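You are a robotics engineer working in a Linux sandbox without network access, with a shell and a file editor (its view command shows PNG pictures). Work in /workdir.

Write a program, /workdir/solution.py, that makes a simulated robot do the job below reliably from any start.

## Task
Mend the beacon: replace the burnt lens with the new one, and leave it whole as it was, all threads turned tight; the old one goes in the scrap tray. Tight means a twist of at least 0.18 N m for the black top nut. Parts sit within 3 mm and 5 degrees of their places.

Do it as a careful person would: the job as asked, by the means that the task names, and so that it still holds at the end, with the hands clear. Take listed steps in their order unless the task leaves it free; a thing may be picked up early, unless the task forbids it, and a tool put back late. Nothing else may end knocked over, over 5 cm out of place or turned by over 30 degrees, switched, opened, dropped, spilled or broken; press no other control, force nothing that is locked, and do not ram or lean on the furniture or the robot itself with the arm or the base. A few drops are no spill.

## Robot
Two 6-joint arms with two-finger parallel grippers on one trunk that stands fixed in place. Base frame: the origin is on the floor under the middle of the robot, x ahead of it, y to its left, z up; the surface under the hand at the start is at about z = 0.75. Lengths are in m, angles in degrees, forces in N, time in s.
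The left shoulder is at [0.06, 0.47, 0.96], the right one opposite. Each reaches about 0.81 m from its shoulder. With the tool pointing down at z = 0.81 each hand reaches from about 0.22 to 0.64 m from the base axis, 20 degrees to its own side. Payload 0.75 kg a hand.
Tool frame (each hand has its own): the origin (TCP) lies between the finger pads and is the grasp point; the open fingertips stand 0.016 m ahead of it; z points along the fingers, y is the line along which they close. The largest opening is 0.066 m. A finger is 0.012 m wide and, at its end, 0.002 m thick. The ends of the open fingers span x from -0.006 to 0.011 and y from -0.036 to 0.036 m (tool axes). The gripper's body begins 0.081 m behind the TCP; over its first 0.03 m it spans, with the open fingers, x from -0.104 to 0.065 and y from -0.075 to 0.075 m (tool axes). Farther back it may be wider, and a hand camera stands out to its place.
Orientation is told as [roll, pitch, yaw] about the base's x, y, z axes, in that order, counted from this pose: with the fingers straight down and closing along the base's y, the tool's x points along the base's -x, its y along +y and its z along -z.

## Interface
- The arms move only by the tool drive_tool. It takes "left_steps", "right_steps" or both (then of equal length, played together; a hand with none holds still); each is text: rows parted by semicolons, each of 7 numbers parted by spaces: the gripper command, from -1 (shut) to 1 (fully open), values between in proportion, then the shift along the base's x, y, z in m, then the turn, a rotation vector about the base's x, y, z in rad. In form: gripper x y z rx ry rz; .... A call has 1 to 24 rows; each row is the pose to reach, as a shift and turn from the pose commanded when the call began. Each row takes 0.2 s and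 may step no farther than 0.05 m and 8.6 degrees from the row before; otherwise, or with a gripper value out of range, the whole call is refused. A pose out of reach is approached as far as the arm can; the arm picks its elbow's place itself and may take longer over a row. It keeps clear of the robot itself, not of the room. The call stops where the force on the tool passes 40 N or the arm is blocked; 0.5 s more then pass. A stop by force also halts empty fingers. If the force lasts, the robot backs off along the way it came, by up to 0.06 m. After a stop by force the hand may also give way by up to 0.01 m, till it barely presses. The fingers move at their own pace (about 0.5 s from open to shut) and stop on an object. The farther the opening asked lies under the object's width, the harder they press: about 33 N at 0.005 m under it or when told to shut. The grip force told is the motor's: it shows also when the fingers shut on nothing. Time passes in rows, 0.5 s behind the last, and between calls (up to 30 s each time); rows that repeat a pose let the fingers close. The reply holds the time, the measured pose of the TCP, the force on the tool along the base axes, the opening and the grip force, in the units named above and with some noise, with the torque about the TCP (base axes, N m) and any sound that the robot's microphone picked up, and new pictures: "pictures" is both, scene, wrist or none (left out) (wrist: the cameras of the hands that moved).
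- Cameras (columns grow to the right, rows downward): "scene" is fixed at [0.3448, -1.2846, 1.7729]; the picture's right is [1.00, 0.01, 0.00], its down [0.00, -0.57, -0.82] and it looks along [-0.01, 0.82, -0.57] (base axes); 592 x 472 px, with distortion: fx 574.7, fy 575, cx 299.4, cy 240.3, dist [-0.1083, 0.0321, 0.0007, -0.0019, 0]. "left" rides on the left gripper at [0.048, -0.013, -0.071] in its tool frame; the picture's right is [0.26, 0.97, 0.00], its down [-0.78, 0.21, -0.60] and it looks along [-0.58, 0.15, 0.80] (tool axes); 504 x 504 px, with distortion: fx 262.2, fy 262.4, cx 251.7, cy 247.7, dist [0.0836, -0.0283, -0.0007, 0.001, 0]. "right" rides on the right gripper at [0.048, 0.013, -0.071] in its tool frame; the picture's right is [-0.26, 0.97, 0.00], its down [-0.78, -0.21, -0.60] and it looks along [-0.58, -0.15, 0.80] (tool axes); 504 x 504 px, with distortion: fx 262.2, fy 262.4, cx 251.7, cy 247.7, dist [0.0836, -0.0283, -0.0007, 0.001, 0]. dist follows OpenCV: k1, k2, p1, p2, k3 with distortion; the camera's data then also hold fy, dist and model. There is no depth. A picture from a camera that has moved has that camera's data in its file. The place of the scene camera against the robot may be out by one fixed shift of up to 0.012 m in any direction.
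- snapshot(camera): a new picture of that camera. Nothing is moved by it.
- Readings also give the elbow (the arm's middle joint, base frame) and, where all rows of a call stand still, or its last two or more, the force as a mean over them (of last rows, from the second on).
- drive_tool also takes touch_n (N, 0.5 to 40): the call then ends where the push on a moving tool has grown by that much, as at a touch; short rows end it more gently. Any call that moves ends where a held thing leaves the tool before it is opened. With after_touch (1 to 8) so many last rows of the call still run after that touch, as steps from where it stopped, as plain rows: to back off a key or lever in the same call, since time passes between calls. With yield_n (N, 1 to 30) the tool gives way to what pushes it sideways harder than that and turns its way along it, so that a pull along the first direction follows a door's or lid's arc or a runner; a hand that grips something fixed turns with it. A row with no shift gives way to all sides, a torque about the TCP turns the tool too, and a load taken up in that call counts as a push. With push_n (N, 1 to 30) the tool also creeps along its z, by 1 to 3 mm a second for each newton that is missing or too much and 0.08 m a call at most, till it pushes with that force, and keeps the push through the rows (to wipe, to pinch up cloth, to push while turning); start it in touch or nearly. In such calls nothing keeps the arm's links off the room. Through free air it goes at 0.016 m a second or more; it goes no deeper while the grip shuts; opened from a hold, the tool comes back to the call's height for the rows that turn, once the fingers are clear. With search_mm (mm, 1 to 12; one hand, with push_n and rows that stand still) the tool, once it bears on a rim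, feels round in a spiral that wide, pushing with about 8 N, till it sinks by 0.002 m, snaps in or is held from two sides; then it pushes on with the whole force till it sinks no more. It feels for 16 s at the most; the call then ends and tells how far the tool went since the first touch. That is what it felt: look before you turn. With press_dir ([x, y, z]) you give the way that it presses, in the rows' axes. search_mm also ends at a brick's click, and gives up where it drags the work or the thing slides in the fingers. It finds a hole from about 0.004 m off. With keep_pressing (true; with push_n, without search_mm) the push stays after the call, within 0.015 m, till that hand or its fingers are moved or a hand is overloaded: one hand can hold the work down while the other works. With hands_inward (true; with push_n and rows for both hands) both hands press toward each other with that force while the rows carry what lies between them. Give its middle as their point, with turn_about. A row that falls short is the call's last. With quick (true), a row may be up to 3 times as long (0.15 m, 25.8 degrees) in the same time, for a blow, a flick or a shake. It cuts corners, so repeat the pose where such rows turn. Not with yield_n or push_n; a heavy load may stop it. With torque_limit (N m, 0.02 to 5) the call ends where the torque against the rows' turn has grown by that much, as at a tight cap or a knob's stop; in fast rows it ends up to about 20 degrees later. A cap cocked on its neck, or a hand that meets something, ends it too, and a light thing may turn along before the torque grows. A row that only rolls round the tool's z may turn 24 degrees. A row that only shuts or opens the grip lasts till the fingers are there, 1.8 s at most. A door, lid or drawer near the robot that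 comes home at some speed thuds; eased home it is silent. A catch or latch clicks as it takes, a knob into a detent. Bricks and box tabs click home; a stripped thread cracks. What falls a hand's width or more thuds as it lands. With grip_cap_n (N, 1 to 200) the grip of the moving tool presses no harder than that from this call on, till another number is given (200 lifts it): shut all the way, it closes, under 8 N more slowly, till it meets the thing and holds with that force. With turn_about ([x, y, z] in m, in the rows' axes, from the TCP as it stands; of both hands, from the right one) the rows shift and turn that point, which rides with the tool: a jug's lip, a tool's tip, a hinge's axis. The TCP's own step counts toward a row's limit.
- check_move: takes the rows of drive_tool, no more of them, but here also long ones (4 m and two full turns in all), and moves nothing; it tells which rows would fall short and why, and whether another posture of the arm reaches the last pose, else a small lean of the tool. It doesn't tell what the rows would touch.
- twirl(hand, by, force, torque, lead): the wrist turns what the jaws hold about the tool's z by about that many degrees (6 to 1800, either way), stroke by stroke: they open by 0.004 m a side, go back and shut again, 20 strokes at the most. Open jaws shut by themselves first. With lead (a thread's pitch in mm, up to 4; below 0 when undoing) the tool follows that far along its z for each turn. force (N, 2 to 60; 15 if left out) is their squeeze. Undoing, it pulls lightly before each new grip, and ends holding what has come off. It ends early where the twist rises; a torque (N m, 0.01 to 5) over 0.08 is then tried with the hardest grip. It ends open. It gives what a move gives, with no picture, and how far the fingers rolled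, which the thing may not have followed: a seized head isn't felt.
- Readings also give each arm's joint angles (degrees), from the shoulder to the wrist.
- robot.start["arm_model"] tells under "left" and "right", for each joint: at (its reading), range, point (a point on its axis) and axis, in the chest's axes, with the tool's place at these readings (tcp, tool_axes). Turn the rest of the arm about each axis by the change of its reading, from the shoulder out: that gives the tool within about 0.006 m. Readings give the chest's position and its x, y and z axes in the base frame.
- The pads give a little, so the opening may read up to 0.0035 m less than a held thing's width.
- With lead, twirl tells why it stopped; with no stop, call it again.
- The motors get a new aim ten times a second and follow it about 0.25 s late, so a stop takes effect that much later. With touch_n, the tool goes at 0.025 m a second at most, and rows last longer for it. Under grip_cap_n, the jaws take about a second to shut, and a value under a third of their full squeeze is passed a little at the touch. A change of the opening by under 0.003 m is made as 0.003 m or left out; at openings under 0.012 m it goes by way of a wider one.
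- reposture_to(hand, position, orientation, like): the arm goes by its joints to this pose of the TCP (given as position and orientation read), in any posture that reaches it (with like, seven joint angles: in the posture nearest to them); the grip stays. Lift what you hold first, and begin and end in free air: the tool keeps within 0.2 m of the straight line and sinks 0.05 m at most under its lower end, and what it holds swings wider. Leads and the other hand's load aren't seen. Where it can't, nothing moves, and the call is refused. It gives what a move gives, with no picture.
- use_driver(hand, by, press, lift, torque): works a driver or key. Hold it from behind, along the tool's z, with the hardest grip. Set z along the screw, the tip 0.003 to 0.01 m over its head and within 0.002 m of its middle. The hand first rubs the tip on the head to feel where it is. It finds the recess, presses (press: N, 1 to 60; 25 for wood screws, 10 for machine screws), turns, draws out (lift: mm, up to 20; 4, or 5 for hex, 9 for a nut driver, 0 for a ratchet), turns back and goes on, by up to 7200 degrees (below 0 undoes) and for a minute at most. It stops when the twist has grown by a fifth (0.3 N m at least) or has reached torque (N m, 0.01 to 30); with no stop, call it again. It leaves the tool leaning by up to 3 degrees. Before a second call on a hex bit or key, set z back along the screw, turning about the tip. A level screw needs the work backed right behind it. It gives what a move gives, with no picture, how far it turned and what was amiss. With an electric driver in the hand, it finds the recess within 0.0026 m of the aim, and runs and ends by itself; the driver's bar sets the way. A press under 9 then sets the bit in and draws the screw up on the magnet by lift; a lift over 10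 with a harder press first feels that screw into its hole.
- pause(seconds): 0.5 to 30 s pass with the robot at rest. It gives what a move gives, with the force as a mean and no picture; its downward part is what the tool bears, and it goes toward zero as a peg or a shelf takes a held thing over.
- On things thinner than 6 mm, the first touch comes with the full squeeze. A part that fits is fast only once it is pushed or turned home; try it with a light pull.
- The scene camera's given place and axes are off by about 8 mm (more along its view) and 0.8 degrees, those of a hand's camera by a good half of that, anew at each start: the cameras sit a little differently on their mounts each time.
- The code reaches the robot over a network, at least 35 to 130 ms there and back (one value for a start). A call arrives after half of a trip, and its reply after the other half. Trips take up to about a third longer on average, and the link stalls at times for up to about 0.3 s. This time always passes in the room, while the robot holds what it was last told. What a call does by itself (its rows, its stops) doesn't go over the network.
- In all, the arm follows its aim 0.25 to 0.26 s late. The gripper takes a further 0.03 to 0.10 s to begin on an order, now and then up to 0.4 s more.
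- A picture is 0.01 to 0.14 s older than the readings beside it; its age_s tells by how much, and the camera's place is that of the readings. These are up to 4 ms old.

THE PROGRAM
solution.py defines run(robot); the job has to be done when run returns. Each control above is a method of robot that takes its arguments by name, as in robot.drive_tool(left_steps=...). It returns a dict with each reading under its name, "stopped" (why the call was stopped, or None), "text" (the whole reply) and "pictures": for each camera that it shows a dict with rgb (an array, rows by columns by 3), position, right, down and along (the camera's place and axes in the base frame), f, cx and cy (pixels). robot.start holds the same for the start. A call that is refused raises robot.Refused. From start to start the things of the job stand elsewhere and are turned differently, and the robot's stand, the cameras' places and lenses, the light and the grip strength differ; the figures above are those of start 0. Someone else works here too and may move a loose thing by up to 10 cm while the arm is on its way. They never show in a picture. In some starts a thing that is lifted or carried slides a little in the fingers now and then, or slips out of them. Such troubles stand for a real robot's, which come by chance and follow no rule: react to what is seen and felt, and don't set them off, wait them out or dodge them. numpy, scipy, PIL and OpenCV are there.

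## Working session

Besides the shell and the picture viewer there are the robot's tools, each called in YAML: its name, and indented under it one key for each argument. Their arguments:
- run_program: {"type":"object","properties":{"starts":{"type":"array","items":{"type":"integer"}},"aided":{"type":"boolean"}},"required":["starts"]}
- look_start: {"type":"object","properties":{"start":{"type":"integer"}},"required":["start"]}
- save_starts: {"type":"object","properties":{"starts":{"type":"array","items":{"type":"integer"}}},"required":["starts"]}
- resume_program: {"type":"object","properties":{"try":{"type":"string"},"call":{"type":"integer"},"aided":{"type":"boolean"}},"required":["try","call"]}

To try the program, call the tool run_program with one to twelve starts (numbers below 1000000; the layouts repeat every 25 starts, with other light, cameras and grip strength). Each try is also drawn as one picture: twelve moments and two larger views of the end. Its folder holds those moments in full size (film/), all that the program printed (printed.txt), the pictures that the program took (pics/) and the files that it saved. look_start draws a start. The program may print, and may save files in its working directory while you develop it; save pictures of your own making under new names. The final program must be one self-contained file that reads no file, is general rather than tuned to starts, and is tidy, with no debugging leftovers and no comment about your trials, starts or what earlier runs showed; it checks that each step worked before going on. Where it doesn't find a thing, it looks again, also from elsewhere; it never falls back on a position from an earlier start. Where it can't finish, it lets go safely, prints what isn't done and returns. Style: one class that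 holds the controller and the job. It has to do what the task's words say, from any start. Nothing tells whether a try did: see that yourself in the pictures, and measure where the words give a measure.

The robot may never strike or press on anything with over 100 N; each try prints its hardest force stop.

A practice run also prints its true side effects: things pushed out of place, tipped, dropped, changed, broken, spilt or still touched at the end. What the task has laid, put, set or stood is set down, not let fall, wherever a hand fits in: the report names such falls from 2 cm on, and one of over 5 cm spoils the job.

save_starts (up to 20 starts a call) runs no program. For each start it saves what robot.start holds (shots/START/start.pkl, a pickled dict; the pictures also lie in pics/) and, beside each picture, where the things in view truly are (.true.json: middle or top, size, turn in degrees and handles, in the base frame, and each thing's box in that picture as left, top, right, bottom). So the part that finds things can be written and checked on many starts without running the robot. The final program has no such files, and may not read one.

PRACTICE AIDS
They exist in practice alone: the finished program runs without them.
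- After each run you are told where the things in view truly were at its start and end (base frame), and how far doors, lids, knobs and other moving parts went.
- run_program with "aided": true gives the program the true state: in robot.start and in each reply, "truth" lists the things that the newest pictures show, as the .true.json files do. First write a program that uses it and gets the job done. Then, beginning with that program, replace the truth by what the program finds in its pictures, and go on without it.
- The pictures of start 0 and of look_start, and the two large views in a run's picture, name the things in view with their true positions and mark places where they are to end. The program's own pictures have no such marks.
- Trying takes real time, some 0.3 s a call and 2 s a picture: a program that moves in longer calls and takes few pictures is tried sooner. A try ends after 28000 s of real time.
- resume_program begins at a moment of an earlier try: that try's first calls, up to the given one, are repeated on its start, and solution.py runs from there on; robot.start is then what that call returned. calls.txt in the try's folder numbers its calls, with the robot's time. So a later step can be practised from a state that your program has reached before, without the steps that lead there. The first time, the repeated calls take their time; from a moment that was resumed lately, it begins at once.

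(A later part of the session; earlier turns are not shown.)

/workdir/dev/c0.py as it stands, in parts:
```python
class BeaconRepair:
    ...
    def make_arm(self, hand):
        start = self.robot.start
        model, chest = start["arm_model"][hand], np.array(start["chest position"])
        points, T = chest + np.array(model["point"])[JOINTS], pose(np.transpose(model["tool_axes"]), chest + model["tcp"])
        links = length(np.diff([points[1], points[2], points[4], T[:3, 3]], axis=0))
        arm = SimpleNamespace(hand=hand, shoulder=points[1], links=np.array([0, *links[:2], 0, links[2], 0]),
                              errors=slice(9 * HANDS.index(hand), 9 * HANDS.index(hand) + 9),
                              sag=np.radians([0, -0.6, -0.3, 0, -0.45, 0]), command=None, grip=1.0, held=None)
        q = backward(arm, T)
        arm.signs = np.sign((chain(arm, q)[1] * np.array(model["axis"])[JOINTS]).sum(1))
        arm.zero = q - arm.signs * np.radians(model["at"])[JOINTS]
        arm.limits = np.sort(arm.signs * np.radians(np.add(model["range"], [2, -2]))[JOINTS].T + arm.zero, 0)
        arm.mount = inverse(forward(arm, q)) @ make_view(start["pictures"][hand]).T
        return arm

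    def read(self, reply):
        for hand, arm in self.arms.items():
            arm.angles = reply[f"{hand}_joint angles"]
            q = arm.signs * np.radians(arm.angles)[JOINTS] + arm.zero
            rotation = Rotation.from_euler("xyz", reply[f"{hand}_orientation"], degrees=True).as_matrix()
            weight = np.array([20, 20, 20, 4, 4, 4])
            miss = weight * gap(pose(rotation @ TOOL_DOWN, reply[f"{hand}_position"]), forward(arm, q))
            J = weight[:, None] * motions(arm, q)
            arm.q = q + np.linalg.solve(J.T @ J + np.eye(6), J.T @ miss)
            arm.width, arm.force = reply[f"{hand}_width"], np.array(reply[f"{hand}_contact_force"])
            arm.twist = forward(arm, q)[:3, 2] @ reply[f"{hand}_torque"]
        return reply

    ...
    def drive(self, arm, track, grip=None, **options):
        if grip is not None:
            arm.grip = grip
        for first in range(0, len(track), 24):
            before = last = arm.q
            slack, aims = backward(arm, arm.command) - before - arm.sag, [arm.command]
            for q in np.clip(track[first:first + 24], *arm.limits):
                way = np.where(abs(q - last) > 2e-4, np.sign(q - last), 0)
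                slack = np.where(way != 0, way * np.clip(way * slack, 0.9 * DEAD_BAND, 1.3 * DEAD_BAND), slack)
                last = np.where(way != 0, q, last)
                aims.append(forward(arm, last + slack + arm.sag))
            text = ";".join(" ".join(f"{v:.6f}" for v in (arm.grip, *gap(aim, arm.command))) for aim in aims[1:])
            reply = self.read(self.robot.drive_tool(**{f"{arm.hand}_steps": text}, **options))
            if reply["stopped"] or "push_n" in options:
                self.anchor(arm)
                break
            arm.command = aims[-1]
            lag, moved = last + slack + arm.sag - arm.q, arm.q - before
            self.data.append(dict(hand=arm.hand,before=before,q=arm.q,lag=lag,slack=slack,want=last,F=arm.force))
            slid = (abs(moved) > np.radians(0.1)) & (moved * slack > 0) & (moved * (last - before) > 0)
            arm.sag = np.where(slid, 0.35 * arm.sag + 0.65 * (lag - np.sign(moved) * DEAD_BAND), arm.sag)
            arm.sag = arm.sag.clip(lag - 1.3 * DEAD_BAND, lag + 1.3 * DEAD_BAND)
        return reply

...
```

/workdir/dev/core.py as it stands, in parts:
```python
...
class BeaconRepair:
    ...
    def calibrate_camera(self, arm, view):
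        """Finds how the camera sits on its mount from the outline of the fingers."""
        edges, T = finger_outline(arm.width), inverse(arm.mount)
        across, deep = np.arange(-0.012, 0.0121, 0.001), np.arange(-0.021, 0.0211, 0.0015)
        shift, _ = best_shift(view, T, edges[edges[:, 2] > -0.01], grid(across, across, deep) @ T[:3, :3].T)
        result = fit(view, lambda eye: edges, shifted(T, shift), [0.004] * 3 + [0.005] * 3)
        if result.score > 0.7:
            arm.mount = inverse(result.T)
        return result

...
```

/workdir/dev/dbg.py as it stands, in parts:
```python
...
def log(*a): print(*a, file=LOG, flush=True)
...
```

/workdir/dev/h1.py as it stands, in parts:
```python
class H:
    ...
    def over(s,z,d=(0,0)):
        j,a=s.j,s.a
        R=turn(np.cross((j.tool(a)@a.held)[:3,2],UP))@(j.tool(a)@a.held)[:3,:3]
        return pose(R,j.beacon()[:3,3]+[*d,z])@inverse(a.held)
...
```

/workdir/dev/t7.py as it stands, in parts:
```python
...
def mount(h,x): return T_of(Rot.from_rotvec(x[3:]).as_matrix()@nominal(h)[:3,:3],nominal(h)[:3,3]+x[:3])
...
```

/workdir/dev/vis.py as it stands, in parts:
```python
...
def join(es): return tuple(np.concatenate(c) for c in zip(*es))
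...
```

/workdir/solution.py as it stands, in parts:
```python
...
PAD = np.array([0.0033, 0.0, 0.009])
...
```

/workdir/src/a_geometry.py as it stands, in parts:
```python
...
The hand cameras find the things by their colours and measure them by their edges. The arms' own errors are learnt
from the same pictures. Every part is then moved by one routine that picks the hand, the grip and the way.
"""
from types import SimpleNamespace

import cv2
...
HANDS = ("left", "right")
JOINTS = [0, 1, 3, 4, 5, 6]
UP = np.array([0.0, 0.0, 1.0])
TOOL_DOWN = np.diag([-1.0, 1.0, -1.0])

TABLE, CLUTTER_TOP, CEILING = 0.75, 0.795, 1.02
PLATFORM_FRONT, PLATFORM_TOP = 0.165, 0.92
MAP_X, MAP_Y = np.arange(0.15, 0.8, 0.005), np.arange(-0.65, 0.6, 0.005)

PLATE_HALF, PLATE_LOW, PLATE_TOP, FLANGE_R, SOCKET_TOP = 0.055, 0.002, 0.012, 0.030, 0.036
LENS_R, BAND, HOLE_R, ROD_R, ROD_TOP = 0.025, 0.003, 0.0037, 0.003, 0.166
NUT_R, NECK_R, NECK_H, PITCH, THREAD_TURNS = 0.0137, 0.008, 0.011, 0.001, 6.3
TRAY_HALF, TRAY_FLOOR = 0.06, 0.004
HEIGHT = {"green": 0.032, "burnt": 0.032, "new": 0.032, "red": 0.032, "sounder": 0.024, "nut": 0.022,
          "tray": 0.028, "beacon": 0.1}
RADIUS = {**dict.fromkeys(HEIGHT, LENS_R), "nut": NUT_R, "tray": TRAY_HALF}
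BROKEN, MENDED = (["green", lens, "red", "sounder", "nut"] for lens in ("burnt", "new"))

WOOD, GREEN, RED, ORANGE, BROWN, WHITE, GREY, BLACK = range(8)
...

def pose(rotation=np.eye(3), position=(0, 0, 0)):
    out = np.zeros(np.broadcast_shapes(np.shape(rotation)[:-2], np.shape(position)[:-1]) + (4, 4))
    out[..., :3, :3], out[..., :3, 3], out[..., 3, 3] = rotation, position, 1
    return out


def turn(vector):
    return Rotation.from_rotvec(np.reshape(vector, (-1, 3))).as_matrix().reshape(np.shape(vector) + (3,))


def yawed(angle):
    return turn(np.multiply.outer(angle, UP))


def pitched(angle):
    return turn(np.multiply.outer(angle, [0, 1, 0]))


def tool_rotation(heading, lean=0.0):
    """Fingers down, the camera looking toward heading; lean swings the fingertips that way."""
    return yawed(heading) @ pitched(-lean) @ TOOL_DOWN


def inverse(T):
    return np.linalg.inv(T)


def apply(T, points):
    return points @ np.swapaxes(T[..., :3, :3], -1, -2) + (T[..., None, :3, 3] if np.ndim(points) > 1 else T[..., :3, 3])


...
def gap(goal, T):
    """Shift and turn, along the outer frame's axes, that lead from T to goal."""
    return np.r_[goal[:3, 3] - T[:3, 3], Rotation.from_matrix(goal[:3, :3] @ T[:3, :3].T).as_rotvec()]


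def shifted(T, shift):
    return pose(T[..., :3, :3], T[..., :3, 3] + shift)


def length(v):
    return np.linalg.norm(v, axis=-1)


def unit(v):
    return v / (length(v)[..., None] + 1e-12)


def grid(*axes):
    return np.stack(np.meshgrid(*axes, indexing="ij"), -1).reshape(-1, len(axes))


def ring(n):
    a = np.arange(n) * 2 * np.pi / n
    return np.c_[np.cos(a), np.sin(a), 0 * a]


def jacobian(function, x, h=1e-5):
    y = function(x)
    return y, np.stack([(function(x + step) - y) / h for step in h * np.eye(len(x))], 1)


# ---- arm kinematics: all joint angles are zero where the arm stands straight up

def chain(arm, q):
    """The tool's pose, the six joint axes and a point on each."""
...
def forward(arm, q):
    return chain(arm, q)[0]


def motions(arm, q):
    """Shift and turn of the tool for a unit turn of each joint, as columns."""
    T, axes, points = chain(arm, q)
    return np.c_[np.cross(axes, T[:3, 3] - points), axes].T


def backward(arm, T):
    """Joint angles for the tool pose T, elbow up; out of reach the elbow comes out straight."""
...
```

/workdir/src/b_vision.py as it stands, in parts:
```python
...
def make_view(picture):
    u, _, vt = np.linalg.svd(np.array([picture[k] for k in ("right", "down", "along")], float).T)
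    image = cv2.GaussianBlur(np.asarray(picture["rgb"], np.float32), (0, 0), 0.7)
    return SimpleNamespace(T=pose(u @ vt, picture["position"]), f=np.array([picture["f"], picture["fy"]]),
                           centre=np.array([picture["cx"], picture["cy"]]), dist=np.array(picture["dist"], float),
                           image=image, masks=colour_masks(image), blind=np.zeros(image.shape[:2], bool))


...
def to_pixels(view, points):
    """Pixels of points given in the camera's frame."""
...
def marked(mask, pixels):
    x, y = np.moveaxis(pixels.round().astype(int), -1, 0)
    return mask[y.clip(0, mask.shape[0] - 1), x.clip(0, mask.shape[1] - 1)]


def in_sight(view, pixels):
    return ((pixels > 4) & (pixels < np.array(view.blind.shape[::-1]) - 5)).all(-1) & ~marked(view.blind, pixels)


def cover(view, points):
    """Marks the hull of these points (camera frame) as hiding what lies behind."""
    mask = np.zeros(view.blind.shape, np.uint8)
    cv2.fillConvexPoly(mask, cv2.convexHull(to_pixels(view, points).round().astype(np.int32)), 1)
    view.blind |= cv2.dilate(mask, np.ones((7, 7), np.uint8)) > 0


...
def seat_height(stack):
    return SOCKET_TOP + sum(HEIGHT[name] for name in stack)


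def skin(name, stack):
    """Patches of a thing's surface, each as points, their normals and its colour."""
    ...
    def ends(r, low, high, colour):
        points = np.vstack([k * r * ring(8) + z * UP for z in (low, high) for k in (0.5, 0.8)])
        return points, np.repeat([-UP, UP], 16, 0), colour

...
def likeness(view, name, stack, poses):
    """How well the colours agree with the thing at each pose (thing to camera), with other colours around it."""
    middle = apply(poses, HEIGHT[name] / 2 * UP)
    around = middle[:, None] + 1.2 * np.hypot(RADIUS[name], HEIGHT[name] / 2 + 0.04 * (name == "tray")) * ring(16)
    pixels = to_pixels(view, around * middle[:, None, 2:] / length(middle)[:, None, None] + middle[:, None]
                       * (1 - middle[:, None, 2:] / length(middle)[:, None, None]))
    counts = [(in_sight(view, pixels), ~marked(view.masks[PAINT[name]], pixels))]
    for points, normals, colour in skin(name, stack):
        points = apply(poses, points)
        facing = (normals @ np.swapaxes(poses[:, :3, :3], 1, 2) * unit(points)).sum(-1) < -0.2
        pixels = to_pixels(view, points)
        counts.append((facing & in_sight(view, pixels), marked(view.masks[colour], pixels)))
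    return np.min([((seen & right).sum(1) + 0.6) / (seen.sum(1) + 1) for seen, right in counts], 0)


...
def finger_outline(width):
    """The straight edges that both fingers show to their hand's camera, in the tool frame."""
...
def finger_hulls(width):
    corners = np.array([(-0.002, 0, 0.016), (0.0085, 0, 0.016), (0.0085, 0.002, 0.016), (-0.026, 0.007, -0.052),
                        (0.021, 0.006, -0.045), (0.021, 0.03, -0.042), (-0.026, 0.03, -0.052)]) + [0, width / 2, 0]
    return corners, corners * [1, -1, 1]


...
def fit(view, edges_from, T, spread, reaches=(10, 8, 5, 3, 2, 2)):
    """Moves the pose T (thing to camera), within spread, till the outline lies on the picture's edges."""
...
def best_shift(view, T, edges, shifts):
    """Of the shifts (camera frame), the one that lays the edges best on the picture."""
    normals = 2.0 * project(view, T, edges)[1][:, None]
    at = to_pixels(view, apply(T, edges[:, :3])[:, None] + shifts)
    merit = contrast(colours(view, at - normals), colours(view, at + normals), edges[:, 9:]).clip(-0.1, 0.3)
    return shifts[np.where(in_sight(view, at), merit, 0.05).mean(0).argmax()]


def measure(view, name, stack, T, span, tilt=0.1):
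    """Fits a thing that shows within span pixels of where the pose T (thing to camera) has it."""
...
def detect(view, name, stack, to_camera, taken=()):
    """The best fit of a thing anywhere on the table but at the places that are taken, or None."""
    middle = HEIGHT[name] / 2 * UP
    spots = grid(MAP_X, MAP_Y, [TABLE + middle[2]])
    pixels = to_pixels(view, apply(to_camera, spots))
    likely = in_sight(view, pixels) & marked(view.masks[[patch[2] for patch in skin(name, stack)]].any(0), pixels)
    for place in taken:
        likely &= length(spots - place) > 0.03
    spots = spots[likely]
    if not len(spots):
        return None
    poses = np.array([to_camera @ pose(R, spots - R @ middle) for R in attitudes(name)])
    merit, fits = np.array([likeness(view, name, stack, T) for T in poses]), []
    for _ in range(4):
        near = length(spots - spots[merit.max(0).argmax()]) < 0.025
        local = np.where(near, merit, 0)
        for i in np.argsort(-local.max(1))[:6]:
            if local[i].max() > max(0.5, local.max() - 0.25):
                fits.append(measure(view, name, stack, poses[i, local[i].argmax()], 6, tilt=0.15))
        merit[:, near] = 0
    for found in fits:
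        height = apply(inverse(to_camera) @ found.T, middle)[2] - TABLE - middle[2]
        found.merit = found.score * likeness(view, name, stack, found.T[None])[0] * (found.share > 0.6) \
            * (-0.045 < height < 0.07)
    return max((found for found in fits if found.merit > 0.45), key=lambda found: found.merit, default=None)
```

```bash
cd /workdir && python - <<'E'
import re
s=open('src/b_vision.py').read()
old=s[s.index("    middle = apply(poses, HEIGHT[name] / 2 * UP)\n    around"):s.index("    counts = [(in_sight")]
s=s.replace(old,"""    halo = 1.3 * np.hypot(RADIUS[name] * (1.4 if name == "tray" else 1), HEIGHT[name] / 2) * ring(16)
    pixels = to_pixels(view, apply(poses, HEIGHT[name] / 2 * UP)[:, None] + halo)
""")
s=s.replace("""    likely = in_sight(view, pixels) & marked(view.masks[[patch[2] for patch in skin(name, stack)]].any(0), pixels)
""","""    painted = view.masks[[patch[2] for patch in skin(name, stack)]].any(0)
    likely = in_sight(view, pixels) & marked(ndimage.maximum_filter(painted, 31 if name == "beacon" else 5), pixels)
""")
open('src/b_vision.py','w').write(s)
s=open('src/a_geometry.py').read()
s=s.replace('''TABLE, CLUTTER_TOP, CEILING = 0.75, 0.795, 1.02
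PLATFORM_FRONT, PLATFORM_TOP = 0.165, 0.92
''','''OPEN, PAD, GAZE = 0.066, np.array([0.002, 0.0, 0.009]), np.array([-0.3, 0.0, 0.95])
DEAD_BAND, SOFTNESS = np.radians([[0.30, 0.07, 0.51, 0.09, 0.11, 0.34], [0, 1.5, 1.5, 3.5, 2.8, 0]])
HEADINGS, LEANS = np.arange(16) * np.pi / 8, np.radians([0, 10, 20, 35, 50, -15, -30])
HOVER, BARRED = 0.055, 100.0

TABLE, LAMP_FRONT, LAMP_LOW, PLATFORM_FRONT, PLATFORM_TOP = 0.75, 0.50, 1.02, 0.165, 0.92
''').replace("TOOL_DOWN = np.diag([-1.0, 1.0, -1.0])\n\n","TOOL_DOWN = np.diag([-1.0, 1.0, -1.0])\n")
s=s.replace('''BROKEN, MENDED =''','''GRIP_HEIGHT = {**dict.fromkeys(HEIGHT, 0.020), "sounder": 0.0145, "nut": 0.016, "beacon": 0.141}
BROKEN, MENDED =''')
s=s.replace("from types import SimpleNamespace\n","import itertools\nfrom types import SimpleNamespace\n")
open('src/a_geometry.py','w').write(s)
E
cat > src/c_job.py <<'E'


# ---- what the planner works with

def upright(position):
    return pose(position=position)


def holding(name, lean):
    """An upright part's pose in the frame of a tool that grips it with this lean."""
    R = tool_rotation(0, lean).T
    return pose(R, PAD * [name != "nut", 1, 1] - GRIP_HEIGHT[name] * R[:, 2])


def middle_of(name, place):
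    return apply(place, HEIGHT[name] / 2 * UP)


def flipped(name, place):
    return place @ pose(pitched(np.pi), HEIGHT[name] * UP)


def settled(name, place):
    """A measured pose, less the tilt that is only noise. Of the parts, only the nut has a top and a bottom."""
    if place[2, 2] < -0.3 and name != "nut":
        place = flipped(name, place)
    axis = place[:3, 2]
    true = np.sign(axis[2]) * UP if abs(axis[2]) > 0.993 else unit(axis * [1, 1, 0]) if abs(axis[2]) < 0.2 else axis
    R = turn(np.cross(axis, true)) @ place[:3, :3]
    return pose(R, middle_of(name, place) - HEIGHT[name] / 2 * R[:, 2])


def hull_of(radius, height):
    return np.vstack([radius * ring(24), radius * ring(24) + height * UP])


def hand_spheres():
    """The open hand as rows of centre (tool frame) and radius."""
    fingers = [tip + t * (root - tip) for hull in finger_hulls(OPEN) for tip, root in zip(hull[[0, 1, 2, 0]], hull[3:])
               for t in (0, 0.2, 0.45, 0.8, 1.2)]
    body = grid([-0.08, -0.04, 0, 0.04], [-0.05, 0, 0.05], [-0.106], [0.025])
    return np.vstack([np.c_[fingers, np.zeros(len(fingers))], body, [0.05, 0, -0.085, 0.022], [0, 0, -0.15, 0.05]])


def distance_to(solid, points):
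    """A solid is a pose and, in its frame, a square's half width, a radius around that, and its lower and upper end."""
    T, half, radius, low, high = solid
    x, y, z = np.moveaxis(apply(inverse(T), points), -1, 0)
    side = np.hypot((abs(x) - half).clip(0), (abs(y) - half).clip(0)) - radius
    return np.hypot(side.clip(0), np.maximum(low - z, z - high).clip(0))


def penalty(value, fine, least):
    return ((fine - value) / (fine - least)).clip(0, 2) ** 2 + BARRED * (value < least)


def cheapest(cost):
    return np.unravel_index(cost.argmin(), cost.shape)


def require(condition, trouble):
    if not condition:
        raise RuntimeError(trouble)


class BeaconRepair:
    def __init__(self, robot):
        self.robot, self.random = robot, np.random.default_rng(0)
        self.arms = [self.make_arm(hand) for hand in HANDS]
        self.read(robot.start)
        # For each arm six joint offsets and a shift of its foot; then the beacon's x, y, z and turn.
        spread = np.r_[np.radians([1.2, 1.0, 1.2, 3.0, 2.5, 3.0]), 0.004, 0.004, 0.003]
        self.state, self.covariance = np.zeros(22), np.diag(np.r_[spread, spread, np.zeros(4)] ** 2)
        self.stack, self.unscrewed, self.tight = list(BROKEN), 0.0, False
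        self.places = {name: upright([0.4, 0.0, TABLE]) for name in ("new", "tray")}
        self.missing, self.refuted, self.home = {"beacon", "new", "tray"}, [], None
        self.votes, self.room = np.zeros((2, len(MAP_X), len(MAP_Y)))
        self.surveyed, self.checked, self.mishaps = False, False, 0

    # ---- readings and the calibrated arms

    def make_arm(self, hand):
        start, first = self.robot.start, 9 * HANDS.index(hand)
        model, chest = start["arm_model"][hand], np.array(start["chest position"])
        points = chest + np.array(model["point"])[JOINTS]
        T = pose(np.transpose(model["tool_axes"]), chest + model["tcp"])
        links = length(np.diff([points[1], points[2], points[4], T[:3, 3]], axis=0))
        arm = SimpleNamespace(hand=hand, side=np.sign(points[1, 1]), shoulder=points[1], errors=slice(first, first + 9),
                              links=np.array([0, *links[:2], 0, links[2], 0]), grip=1.0, part=None, held=None,
                              resting=True, mounts=[])
        q = arm.sighted = backward(arm, T)
        arm.signs = np.sign((chain(arm, q)[1] * np.array(model["axis"])[JOINTS]).sum(1))
        arm.zero = q - arm.signs * np.radians(model["at"])[JOINTS]
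        arm.limits = np.sort(arm.signs * np.radians(np.add(model["range"], [2, -2]))[JOINTS].T + arm.zero, 0)
        arm.mount = inverse(forward(arm, q)) @ make_view(start["pictures"][hand]).T
        return arm

    def read(self, reply):
        """Takes in a reply; the tool's pose, which is told more finely, refines the joint angles."""
        for arm in self.arms:
            told = {key[len(arm.hand) + 1:]: value for key, value in reply.items() if key.startswith(arm.hand)}
            q = arm.signs * np.radians(told["joint angles"])[JOINTS] + arm.zero
            rotation = Rotation.from_euler("xyz", told["orientation"], degrees=True).as_matrix() @ TOOL_DOWN
            weight = np.array([20, 20, 20, 4, 4, 4])
            miss, J = weight * gap(pose(rotation, told["position"]), forward(arm, q)), weight[:, None] * motions(arm, q)
            arm.q, arm.angles = q + np.linalg.solve(J.T @ J + np.eye(6), J.T @ miss), list(told["joint angles"])
            arm.width, arm.push, arm.twist = told["width"], told["contact_force"][2], told["torque"][2]
        return reply

    def tool(self, arm, q=None, state=None):
        """Where the tool truly is at the joint readings q."""
        errors = (self.state if state is None else state)[arm.errors]
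        return shifted(forward(arm, (arm.q if q is None else q) + errors[:6]), errors[6:])

    def joints_for(self, arm, goal):
        errors = self.state[arm.errors]
        return backward(arm, shifted(goal, -errors[6:])) - errors[:6]

    def camera(self, view, state=None):
        return self.tool(view.arm, view.q, state) @ view.arm.mount

    def beacon(self, state=None):
        state = self.state if state is None else state
        return pose(yawed(state[21]), state[18:21])

    def on_rod(self, height):
        return upright(self.state[18:21] + height * UP)

    def seat(self, name):
        """The height in the beacon at which a part sits, or will sit."""
        below = self.stack[:self.stack.index(name)] if name in self.stack else self.stack
        return seat_height(below) + (name == "nut") * PITCH * np.clip(self.unscrewed, 0, THREAD_TURNS)

    def load(self, arm):
        return self.tool(arm) @ arm.held

    def azimuth(self, arm, point):
        return np.arctan2(*(point - arm.shoulder)[1::-1])

    # ---- moving

    def give(self, arm, q):
        """How far each joint sags under the weight it bears, and how far friction holds it back."""
        T, axes, points = chain(arm, q)
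        wrist, tip = ((np.cross(UP, point - points) * axes).sum(1) for point in (points[4], T[:3, 3]))
        sag = -np.radians(0.7) * wrist - (SOFTNESS + np.radians(3.3) * (arm.part == "beacon")) * tip
        return sag, DEAD_BAND + np.minimum(0.62 * abs(sag), 0.02) * np.eye(6)[1]

    def anchor(self, arm):
        """Commands the pose that the arm is in; rows count from the commanded pose, which a stop leaves unknown."""
        arm.command = forward(arm, arm.q + self.give(arm, arm.q)[0])
        angles = Rotation.from_matrix(arm.command[:3, :3] @ TOOL_DOWN).as_euler("xyz", degrees=True)
        self.read(self.robot.reposture_to(hand=arm.hand, position=arm.command[:3, 3].tolist(),
                                          orientation=angles.tolist(), like=arm.angles))

    def drive(self, arm, track, **options):
        """Sends the joints along track, each led by its sag and friction. Tells why it stopped, if it did."""
        for first in range(0, len(track), 24):
            last, aims = arm.q, []
            slack = backward(arm, arm.command) - arm.q - self.give(arm, arm.q)[0]
            for q in np.clip(track[first:first + 24], *arm.limits):
                way = np.sign(q - last) * (abs(q - last) > 2e-4)
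                last = np.where(way != 0, q, last)
                sag, band = self.give(arm, last)
                slack = np.where(way != 0, way * np.clip(way * slack, 0.9 * band, band + 0.005), slack)
                aims.append(forward(arm, last + slack + sag))
            rows = ";".join(" ".join(f"{v:.6f}" for v in (arm.grip, *gap(aim, arm.command))) for aim in aims)
            stopped = self.read(self.robot.drive_tool(**{f"{arm.hand}_steps": rows}, **options))["stopped"]
            arm.command = aims[-1]
            if stopped or "push_n" in options:
                self.anchor(arm)
            if arm.part and arm.width < 1.3 * RADIUS[arm.part]:
                name, arm.part = arm.part, None
                self.lose(name, self.load(arm)[:3, 3])
                raise RuntimeError(f"the {TITLE[name]} slipped out of the fingers")
            if stopped:
                return stopped
        return None

    def between(self, arm, start, end, t):
        """Joint angles at the fractions t of the tool's straight way between two postures."""
        start, end, t = start[..., None, :], end[..., None, :], t[:, None]
        a, b = (self.tool(arm, q)[..., :3, 3] for q in (start, end))
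        return self.joints_for(arm, pose(self.tool(arm, start + t * (end - start))[..., :3, :3], a + t * (b - a)))

    def line(self, arm, start, end, pace):
        way = gap(self.tool(arm, end), self.tool(arm, start))
        rows = int(1.5 * max(length(way[:3]) / pace, length(way[3:]) / 0.1, length(end - start) / 0.12)) + 1
        t = np.linspace(0, 1, rows + 1)[1:]
        return self.between(arm, start, end, t * t * (3 - 2 * t))

    def move(self, arm, goal, pace=0.015, **options):
        return self.drive(arm, self.line(arm, arm.q, self.joints_for(arm, goal), pace), **options)

    def rise(self, arm, height, pace=0.015, **options):
        return self.move(arm, shifted(self.tool(arm), height * UP), pace, **options)

    def reach(self, arm, goal, pace=0.015, **options):
        """Goes straight to goal and makes up for what the soft joints leave out."""
        for _ in range(3):
            require(not self.move(arm, goal, pace, **options), "the hand met something")
            if length(gap(goal, self.tool(arm))[:3]) < 0.002:
                return
        require(length(gap(goal, self.tool(arm))[:3]) < 0.005, "the hand didn't get to its place")

    def aim(self, arm, point, target):
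        """Swings a point (tool frame) over target with the wrist alone, whose joints make the finest steps."""
        for _ in range(6):
            miss, J = jacobian(lambda q: (apply(self.tool(arm, q), point) - target)[:2], arm.q)
            if length(miss) < 0.0005:
                return
            self.drive(arm, [arm.q - np.r_[0, 0, 0, 0.85 * np.linalg.solve(J[:, 3:5], miss).clip(-0.03, 0.03), 0]])

    def open(self, arm):
        arm.grip, arm.part = 1.0, None
        self.drive(arm, [arm.q])

    def shut(self, arm, name, force):
        arm.grip = -1.0
        self.drive(arm, [arm.q] * 3, grip_cap_n=force)
        return abs(arm.width + 0.0015 - 2 * RADIUS[name]) < 0.004

    def lower(self, arm, floor):
        """Lowers the load till it stands on something, and tells how far above the height floor that is."""
        after = self.load(arm)[2, 3]
        for attempt in range(4):
            before, goal = after, min(after, floor) - 0.006
            stopped = self.rise(arm, goal - before, 0.003, touch_n=4)
            after = self.load(arm)[2, 3]
            if (stopped or after > goal + 0.003) and (after < floor + 0.002 or attempt and after > before - 0.001):
                break
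        return after - floor

    # ---- planning

    def solids(self, arm):
        beacon, top, doubt = self.beacon(), seat_height(self.stack[:4]), 0.0 if self.surveyed else 0.03
        other = self.tool(next(each for each in self.arms if each is not arm))
        return [(upright(TABLE * UP), 2, 0, -1, 0), (upright([PLATFORM_FRONT - 1, 0, 0]), 1, 0, 0, PLATFORM_TOP),
                (upright([max(LAMP_FRONT, beacon[0, 3] + 0.13) + 1, 0, 0]), 1, 0, LAMP_LOW, 2),
                (upright([SHELF_FRONT + 1, max(SHELF_SIDE, beacon[1, 3] + 0.2) + 1, 0]), 1, 0, SHELF_LOW, 2),
                (other @ upright([-0.02, 0, 0]), 0, 0.1, -0.25, 0.016),
                (beacon, PLATE_HALF, 0, -0.03, PLATE_TOP), (beacon, 0, LENS_R + doubt, 0, top + doubt),
                (beacon, 0, NUT_R + doubt, 0, ROD_TOP + 0.018 * ("nut" in self.stack) + doubt),
                *[(place, 0, RADIUS[name], 0, HEIGHT[name]) for name, place in self.places.items()
                  if name != "tray" and name not in self.missing]]

    def room_at(self, points):
        """How far it is from these points to anything but bare table."""
        cells = (np.moveaxis(points[..., :2] - [MAP_X[0], MAP_Y[0]], -1, 0) / CELL).round().astype(int)
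        return self.room[cells[0].clip(0, len(MAP_X) - 1), cells[1].clip(0, len(MAP_Y) - 1)]

    def strain(self, arm, q, loaded=False):
        """What postures cost: little with joints and hand well clear, BARRED or more where they are out of bounds."""
        spare = np.minimum(q - arm.limits[0], arm.limits[1] - q).min(-1)
        cost = (penalty(spare, 0.25, 0.03) + 2 * penalty(q[..., 2], 0.75, 0.33) + penalty(q[..., 4], 0.6, 0.25)
                + penalty(-abs(q[..., 3]), -0.5, -1.8) + 0.05 * q[..., 5] ** 2)
        possible, spheres, errors = cost < BARRED, HAND_SPHERES, self.state[arm.errors]
        if loaded:
            size = np.hypot(RADIUS[arm.part], HEIGHT[arm.part] / 2)
            spheres = np.vstack([spheres, np.r_[middle_of(arm.part, arm.held), size]])
        T, _, joints = chain(arm, q[possible] + errors[:6])
        forearm = joints[:, 4:5] + np.array([[0], [0.3], [0.6]]) * (joints[:, 2:3] - joints[:, 4:5])
        points = np.concatenate([apply(T, spheres[:, :3]), forearm], 1) + errors[6:]
        radii = np.r_[spheres[:, 3], 0.05, 0.045, 0.045]
        near = sum(2 * penalty((distance_to(solid, points) - radii).min(1), 0.02, 0.002) for solid in self.solids(arm))
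        over_clutter = (1 - (self.room_at(points) - radii) / 0.015).clip(0, 1)
        cost[possible] += near + (0.2 * over_clutter / (1 + ((points[..., 2] - radii - TABLE) / 0.03) ** 2)).sum(1)
        return cost

    def rate(self, arm, poses):
        """The strain of tool poses; after mishaps, chance has a say, so that the same choice isn't made forever."""
        cost = self.strain(arm, self.joints_for(arm, poses))
        return cost + 0.2 * min(self.mishaps, 5) * self.random.random(cost.shape)

    def travel(self, arm, goal):
        """Takes the best way to goal by two corners, each above or drawn back from an end. The other arm makes room."""
        def corners(T):
            back, height = grid([0, 0.07, 0.15], [0, 0.9, 0.97, 1.03]).T[..., None]
            homeward = unit((arm.shoulder - T[:3, 3]) * [1, 1, 0])
            return self.joints_for(arm, shifted(T, back * homeward + (height - T[2, 3]).clip(0) * UP))

        def leg_cost(start, end):
            strain = self.strain(arm, self.between(arm, start, end, np.linspace(0, 1, 17)[1:]), bool(arm.part))
            far = length((self.tool(arm, end) - self.tool(arm, start))[..., :3, 3]) + 0.02 * length(end - start)
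            return far * (1 + strain.mean(-1)) + BARRED * (strain.max(-1) > worst)

        for other in self.arms:
            if other is not arm:
                self.rest(other)
        worst = self.strain(arm, arm.q[None], bool(arm.part))[0] + BARRED / 2
        first, second, end = corners(self.tool(arm)), corners(goal), self.joints_for(arm, goal)
        cost = leg_cost(arm.q, first)[:, None] + leg_cost(first[:, None], second) + leg_cost(second, end)
        require(cost.min() < BARRED, "there is no clear way for the hand")
        stops = [arm.q, first[cheapest(cost)[0]], second[cheapest(cost)[1]], end]
        arm.resting = False
        legs = [self.line(arm, a, b, 0.035) for a, b in zip(stops, stops[1:]) if length(b - a) > 1e-3]
        require(not self.drive(arm, np.vstack(legs or [end])), "the hand met something on its way")

    def rest(self, arm):
        if not arm.resting:
            self.travel(arm, pose(tool_rotation(-arm.side, 0.1), [0.21, 0.33 * arm.side, 1.07]))
            arm.resting = True

    def grips(self, arm, places, held):
        """For each place and heading, the tool's pose with a part so held standing there, and what that costs."""
        T = places[:, None] @ pose(yawed(HEADINGS)) @ inverse(held)
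        rod = length(places[0, :2, 3] - self.state[18:20]) < 0.01 and places[0, 2, 3] > TABLE + SOCKET_TOP
        above = shifted(T, (self.state[20] + 0.22 - T[..., 2:3, 3]) * UP if rod else HOVER * UP)
        lean = np.arccos(np.clip(-T[..., 2, 2], -1, 1))
        return T, self.rate(arm, T) + self.rate(arm, above) + (6 if rod else 1.5) * lean ** 2

    def spots(self, room, clear):
        """Places on the table with this much room around them, clear of the beacon and the loose things."""
        spots = grid(MAP_X[::4], MAP_Y[::4], [TABLE])
        free = self.room_at(spots) > room
        for axis in (self.state[18:20], self.state[18:20] if self.home is None else self.home):
            free &= length(spots[:, :2] - axis) > clear
        for name, place in self.places.items():
            free &= (length((spots - middle_of(name, place))[:, :2]) > room + 0.02 + RADIUS[name]) | (name in self.missing)
        require(free.any(), "there is no room on the table")
        return spots[free]

    def parking(self, origin, goal):
        """Some places for a part on its way from origin to goal, and what each costs."""
        spots = self.spots(0.04, 0.125)
        cost = 3 * (length(spots - origin) + length(spots - goal)) + penalty(self.room_at(spots), 0.07, 0.04)
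        order = np.argsort(cost)
        keep = np.r_[order[:30], order[30::max(1, len(order) // 40)]]
        return upright(spots[keep]), cost[keep]

    # ---- looking

    def look(self, arm):
        view = make_view(self.robot.snapshot(camera=arm.hand)["pictures"][arm.hand])
        view.arm, view.q = arm, arm.q
        if len(arm.mounts) < 3:
            self.calibrate_camera(arm, view)
        for hull in finger_hulls(arm.width):
            cover(view, apply(inverse(arm.mount), hull))
        if arm.part:
            seen = measure(view, arm.part, [], inverse(arm.mount) @ arm.held, 16)
            if seen.score > 0.6:
                arm.held = arm.mount @ seen.T
            cover(view, apply(inverse(arm.mount) @ arm.held, hull_of(RADIUS[arm.part], HEIGHT[arm.part])))
        return view

    def calibrate_camera(self, arm, view):
        """Finds how the camera sits on its mount from the outline of the fingers."""
        edges, T = finger_outline(arm.width), inverse(forward(arm, arm.q)) @ view.T
        across, deep = np.arange(-0.012, 0.0121, 0.001), np.arange(-0.021, 0.0211, 0.0015)
        shift = best_shift(view, inverse(T), edges[edges[:, 2] > -0.01], grid(across, across, deep) @ T[:3, :3])
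        arm.mounts.append(fit(view, lambda eye: edges, shifted(inverse(T), shift), [0.004] * 3 + [0.005] * 3))
        best = max(arm.mounts, key=lambda mount: mount.score)
        if best.score > 0.7:
            arm.mount = inverse(best.T)

    def view_of(self, arm, target, swing=0.0, lean=0.25, distance=0.26):
        """Looks at target as nearly from that side, with that lean and from that far as the arm well can."""
        swings, leans, distances = grid(swing + np.arange(-1.2, 1.3, 0.3), lean + np.arange(-0.2, 0.7, 0.2),
                                        distance + np.arange(-0.06, 0.2, 0.06)).T
        R = tool_rotation(self.azimuth(arm, target) + swings, leans)
        T = pose(R, target - R @ arm.mount[:3, 3] - distances[:, None] * (R @ GAZE))
        cost = self.rate(arm, T) + 2 * (swings - swing) ** 2 + 2 * abs(leans - lean) + 10 * abs(distances - distance)
        if cost.min() < BARRED:
            self.travel(arm, T[cost.argmin()])
        return self.look(arm)

    def nearest_arms(self, point):
        return sorted(self.arms, key=lambda arm: length(point - arm.shoulder))

    def search(self, hint):
        """Views of the place hinted at from several sides, then of the whole table."""
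        near, far = self.nearest_arms(hint)
        for arm, swing in ((near, 0), (near, 1.2), (near, -1.2), (far, 0)):
            yield self.view_of(arm, hint, swing, distance=0.32)
        for arm in (far, near):
            for x, y, swing in ((0.35, 0.0, 0.5), (0.55, 0.05, -0.5), (0.5, 0.25, 0.0), (0.33, 0.25, -0.8)):
                yield self.view_of(arm, np.array([x, y * arm.side, TABLE]), swing * arm.side, 0.2, 0.38)

    def confirm(self, view, name, place, span):
        """The pose of a thing that shows within span pixels of where it is expected, or None."""
        seen = measure(view, name, self.stack, inverse(self.camera(view)) @ place, span)
        if seen.score > 0.6 and likeness(view, name, self.stack, seen.T[None])[0] > 0.45:
            return settled(name, self.camera(view) @ seen.T)
        return None

    def is_on_rod(self, view, name, within):
        place = self.on_rod(self.seat(name))
        seen = self.confirm(view, name, place, 4)
        return seen is not None and length(seen[:3, 3] - place[:3, 3]) < within

    def shows(self, view, place, radius, colour):
        """Whether the ground in a circle around place has this colour, as far as it is in sight."""
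        pixels = to_pixels(view, apply(inverse(self.camera(view)) @ place, np.vstack([radius * ring(36), [0, 0, 0]])))
        seen = in_sight(view, pixels)
        return (seen & ~marked(view.masks[colour], pixels)).sum() <= 0.2 * seen.sum()

    def sight_beacon(self, view):
        to_camera = inverse(self.camera(view))
        seen = measure(view, "beacon", self.stack, to_camera @ self.beacon(), 6)
        if seen.score < 0.7 or "beacon" in self.missing:
            seen = detect(view, "beacon", self.stack, to_camera) or seen
        return seen.score > 0.6 and self.learn(view, seen)

    def learn(self, view, seen):
        """Refines the arm's errors and the beacon's place by a fit of the beacon, unless that makes no sense."""
        def miss(state):
            return gap(inverse(self.camera(view, state) @ seen.T) @ self.beacon(state) @ quarters, np.eye(4))

        arm, turned = view.arm, inverse(self.beacon()) @ self.camera(view) @ seen.T
        quarters = pose(yawed(np.round(np.arctan2(turned[1, 0], turned[0, 0]) * 2 / np.pi) * np.pi / 2))
        noise = 4 * seen.covariance + np.diag([3e-4] * 3 + [2e-3] * 3) ** 2
        drift = np.zeros(22)
        drift[arm.errors] = np.r_[0.0007 + 0.002 * abs(view.q - arm.sighted), [2e-4] * 3]
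        for slid, twisted in ((0.001, 0.02), (0.05, 0.5)):
            drift[18:] = slid, slid, 0, twisted
            state, covariance = self.state, self.covariance + np.diag(drift ** 2)
            for _ in range(3):
                y, H = jacobian(miss, state)
                y, weight = y + H @ (self.state - state), np.linalg.inv(H @ covariance @ H.T + noise)
                gain = covariance @ H.T @ weight
                state = self.state - gain @ y
            if y @ weight @ y < 40:
                self.state, self.covariance, arm.sighted = state, covariance - gain @ H @ covariance, view.q
                return True
        return False

    def chart(self, view):
        """Notes where the table shows bare."""
        to_camera = inverse(self.camera(view))
        cover(view, apply(to_camera @ self.beacon(), hull_of(LENS_R, ROD_TOP + 0.01)))
        points = apply(to_camera, grid(MAP_X, MAP_Y, [TABLE]))
        pixels = to_pixels(view, points)
        seen = in_sight(view, pixels) & (length(points) < 0.65)
        self.vote(seen * np.where(marked(view.masks[WOOD], pixels), 2, -1))

    def vote(self, votes):
        self.votes = self.votes + votes.reshape(self.votes.shape)
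        self.room = CELL * ndimage.distance_transform_edt(np.pad(self.votes[1:-1, 1:-1] > 0, 1))

    def spot(self, view, name):
        """Looks for a missing thing on the table."""
        taken = [middle_of(other, place) for other, place in self.places.items()
                 if other not in self.missing and "tray" not in (name, other)]
        taken += [point for other, point in self.refuted if other == name]
        return detect(view, name, self.stack, inverse(self.camera(view)), taken)

    def lose(self, name, hint):
        self.missing.add(name)
        if name == "beacon":
            self.state[18:20] = hint[:2]
        else:
            self.places[name] = upright([*hint[:2], TABLE])

    def find_beacon(self, views=()):
        """Finds the beacon and studies it with both hands, which calibrates them. Returns the views taken."""
        hint = np.r_[self.state[18:20], TABLE + 0.07]
        self.covariance[18:], self.covariance[:, 18:] = 0, 0
        self.covariance[18:, 18:] = np.diag([0.3, 0.3, 0.02, 1.0]) ** 2
        require(any(map(self.sight_beacon, itertools.chain(views, self.search(hint)))), "the beacon isn't to be seen")
        views = []
        for arm in sorted(self.arms, key=lambda arm: arm.resting):
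            for swing, lean in ((0, 0.4), (0.7 * arm.side, 0.1), (-0.7 * arm.side, 0.25)):
                views.append(self.view_of(arm, self.state[18:21] + 0.07 * UP, swing, lean))
                self.sight_beacon(views[-1])
        perch = HEIGHT["new"] - PLATE_LOW
        foot = TABLE + perch * (self.state[20] > TABLE + perch / 2)
        gain = self.covariance[20] / (self.covariance[20, 20] + 0.0005 ** 2)
        self.state = self.state + gain * (foot - self.state[20])
        self.covariance = self.covariance - np.outer(gain, self.covariance[20])
        self.missing.discard("beacon")
        return views

    def find(self, name):
        hint = self.places[name][:3, 3]
        if name != "tray" and "nut" not in self.stack and length(hint[:2] - self.state[18:20]) < 0.05:
            view = self.view_of(self.nearest_arms(hint)[0], self.state[18:21] + 0.1 * UP)
            if self.sight_beacon(view) and self.is_on_rod(view, name, 0.008):
                self.stack.append(name)
                self.missing.remove(name)
                del self.places[name]
                return
        for view in self.search(hint):
            self.chart(view)
            found = self.spot(view, name)
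            if found:
                self.places[name] = settled(name, self.camera(view) @ found.T)
                self.missing.remove(name)
                return
        self.refuted, self.mishaps = [], self.mishaps + 6
        raise RuntimeError(f"the {TITLE[name]} isn't to be seen")

    def survey(self):
        views = []
        for arm in self.arms:
            views.append(self.look(arm))
            self.anchor(arm)
            self.move(arm, shifted(self.tool(arm), [min(0.0, 0.25 - self.tool(arm)[0, 3]), 0, 0]), 0.035)
        for arm in self.arms:
            arm.resting = False
            self.rest(arm)
        for arm in self.arms:
            views.append(self.look(arm))
            self.travel(arm, pose(tool_rotation(-0.1 * arm.side), [0.30, 0.12 * arm.side, 1.08]))
            views.append(self.look(arm))
        self.state[18:21] = 0.4, 0.05, TABLE
        views += self.find_beacon(views[::-1])
        for view in views:
            self.chart(view)
        for name in ("tray", "new"):
            finds = [(found, view) for view in views if (found := self.spot(view, name))]
            if finds:
                found, view = max(finds, key=lambda pair: pair[0].merit * pair[0].share - length(pair[0].T[:3, 3]))
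                self.places[name] = settled(name, self.camera(view) @ found.T)
                self.missing.remove(name)
        self.surveyed = True

    def face_beacon(self, arm, T):
        """Looks at the beacon with the tool turned as in T."""
        self.travel(arm, pose(T[:3, :3], self.state[18:21] - 0.225 * T[:3, 2]))
        view = self.look(arm)
        if not self.sight_beacon(view):
            self.missing.add("beacon")
            raise RuntimeError("the beacon isn't where it was")
        return view

    # ---- moving parts

    def shift(self, name, to_tray=False, park=False):
        """Takes a part to the rod or the tray, by way of the table if it is to wait or no one grip serves both ends."""
        origin = self.on_rod(self.seat(name)) if name in self.stack else self.places[name]
        origins = np.array([origin, flipped(name, origin)][:1 + (name != "nut" and abs(origin[2, 2]) < 0.7)])
        goal = self.tray_floor() if to_tray else self.on_rod(self.seat(name))
        spots, detour = self.parking(origin[:3, 3], goal[:3, 3])
        options = [(arm, holding(name, lean)) for arm in self.arms for lean in LEANS]
        takes = [self.grips(arm, origins, held) for arm, held in options]
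        take = np.array([cost.min() for _, cost in takes])
        put = np.array([self.grips(arm, goal[None], held)[1].min() for arm, held in options])
        stop = np.array([self.grips(arm, spots, held)[1].min(1) for arm, held in options])
        detour = detour + (stop + put[:, None]).min(0)
        direct, relayed = take + put + BARRED * park, take + (stop + detour).min(1) + 2
        park = relayed.min() < direct.min()
        best = (relayed if park else direct).argmin()
        require(min(relayed.min(), direct.min()) < BARRED, f"no grip serves to move the {TITLE[name]}")
        arm, (T, cost) = options[best][0], takes[best]
        self.pick(arm, name, origins[cheapest(cost)[0]], T[cheapest(cost)])
        if park:
            self.set_down(arm, spots, detour, WOOD)
        elif to_tray:
            self.set_down(arm, goal[None], np.zeros(1), RED)
        else:
            self.thread(arm)

    def tray_floor(self):
        return upright([*self.places["tray"][:2, 3], TABLE + TRAY_FLOOR])

    def in_tray(self, name):
        return abs(apply(inverse(self.places["tray"]), middle_of(name, self.places[name]))[:2]).max() < 0.04

    def pick(self, arm, name, place, T):
        held, stacked = inverse(T) @ place, name in self.stack
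        if stacked:
            self.face_beacon(arm, T)
            place = self.on_rod(self.seat(name))
        self.travel(arm, place @ inverse(held) @ upright(-HOVER * UP))
        if not stacked:
            expected, place = place, self.confirm(self.look(arm), name, place, 30)
            if place is None:
                self.refuted.append((name, middle_of(name, expected)))
                self.lose(name, expected[:3, 3])
                raise RuntimeError(f"the {TITLE[name]} isn't where it was")
            self.places[name] = place
            self.move(arm, place @ inverse(held) @ upright(-0.035 * UP))
        self.close_in(arm, name, place, held)
        if not self.shut(arm, name, 25):
            if not stacked:
                self.lose(name, place[:3, 3])
            raise RuntimeError(f"the fingers missed the {TITLE[name]}")
        arm.held = inverse(self.tool(arm)) @ place
        if stacked:
            self.stack.pop()
        else:
            del self.places[name]
        arm.part = name
        self.rise(arm, 0.015, 0.006)
        if stacked and name == "nut" and arm.push < -9 and self.unscrewed < THREAD_TURNS + 3:
            self.rise(arm, place[2, 3] - self.load(arm)[2, 3], 0.004)
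            self.stack.append(name)
            self.unscrewed, arm.part = THREAD_TURNS - 1, None
            raise RuntimeError("the nut isn't free yet")
        self.lift_clear(arm)

    def close_in(self, arm, name, place, held):
        self.reach(arm, place @ inverse(held), 0.008, touch_n=15)
        self.aim(arm, apply(held, GRIP_HEIGHT[name] * UP), apply(place, GRIP_HEIGHT[name] * UP))

    def lift_clear(self, arm):
        foot = self.load(arm)[:3, 3]
        height = self.state[20] + ROD_TOP + 0.022 if length(foot[:2] - self.state[18:20]) < 0.02 else TABLE + HOVER
        if height > foot[2]:
            require(not self.rise(arm, height - foot[2], 0.01), f"the {TITLE[arm.part]} is caught")
        self.look(arm)

    def standing(self, arm, position):
        """The tool's pose that has the load upright at this position."""
        R = self.load(arm)[:3, :3]
        return pose(turn(np.cross(R[:, 2], UP)) @ R, position) @ inverse(arm.held)

    def set_down(self, arm, places, costs, ground):
        name, (T, cost) = arm.part, self.grips(arm, places, arm.held)
        best = cheapest(cost + costs[:, None])
        require(cost[best] < BARRED, f"the {TITLE[name]} can't be set down as it is held")
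        place = places[best[0]]
        self.travel(arm, shifted(T[best], HOVER * UP))
        free = self.shows(self.look(arm), place, 0.042 if ground == RED else 0.034, ground)
        if free:
            self.move(arm, self.standing(arm, place[:3, 3] + 0.035 * UP))
            self.move(arm, self.standing(arm, place[:3, 3] + 0.008 * UP), 0.008, touch_n=10)
            free = abs(self.lower(arm, place[2, 3])) < 0.008
        if not free:
            if ground == RED:
                self.lose("tray", place[:3, 3])
            self.vote(-100 * (length(grid(MAP_X, MAP_Y) - place[:2, 3]) < 0.03))
            raise RuntimeError(f"the place for the {TITLE[name]} isn't as it was")
        self.places[name] = settled(name, self.load(arm))
        self.let_go(arm)
        seen = self.confirm(self.look(arm), name, self.places[name], 16)
        if seen is None:
            self.lose(name, place[:3, 3])
        else:
            self.places[name] = seen

    def let_go(self, arm):
        arm.part = None
        self.anchor(arm)
        self.open(arm)
        back = self.tool(arm) @ upright(-HOVER * UP)
        if self.joints_for(arm, back)[2] > 0.25:
            self.move(arm, back, 0.012)

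    def thread(self, arm):
        """Sets the load on the rod and slides it down to its seat."""
        name, seat = arm.part, self.seat(arm.part)
        T, cost = self.grips(arm, self.on_rod(seat)[None], arm.held)
        require(cost.min() < BARRED, f"the {TITLE[name]} can't be put on as it is held")
        self.face_beacon(arm, T[cheapest(cost)])
        self.travel(arm, self.standing(arm, self.on_rod(ROD_TOP + 0.022)[:3, 3]))
        self.reach(arm, self.standing(arm, self.on_rod(ROD_TOP + 0.007)[:3, 3]), 0.005)
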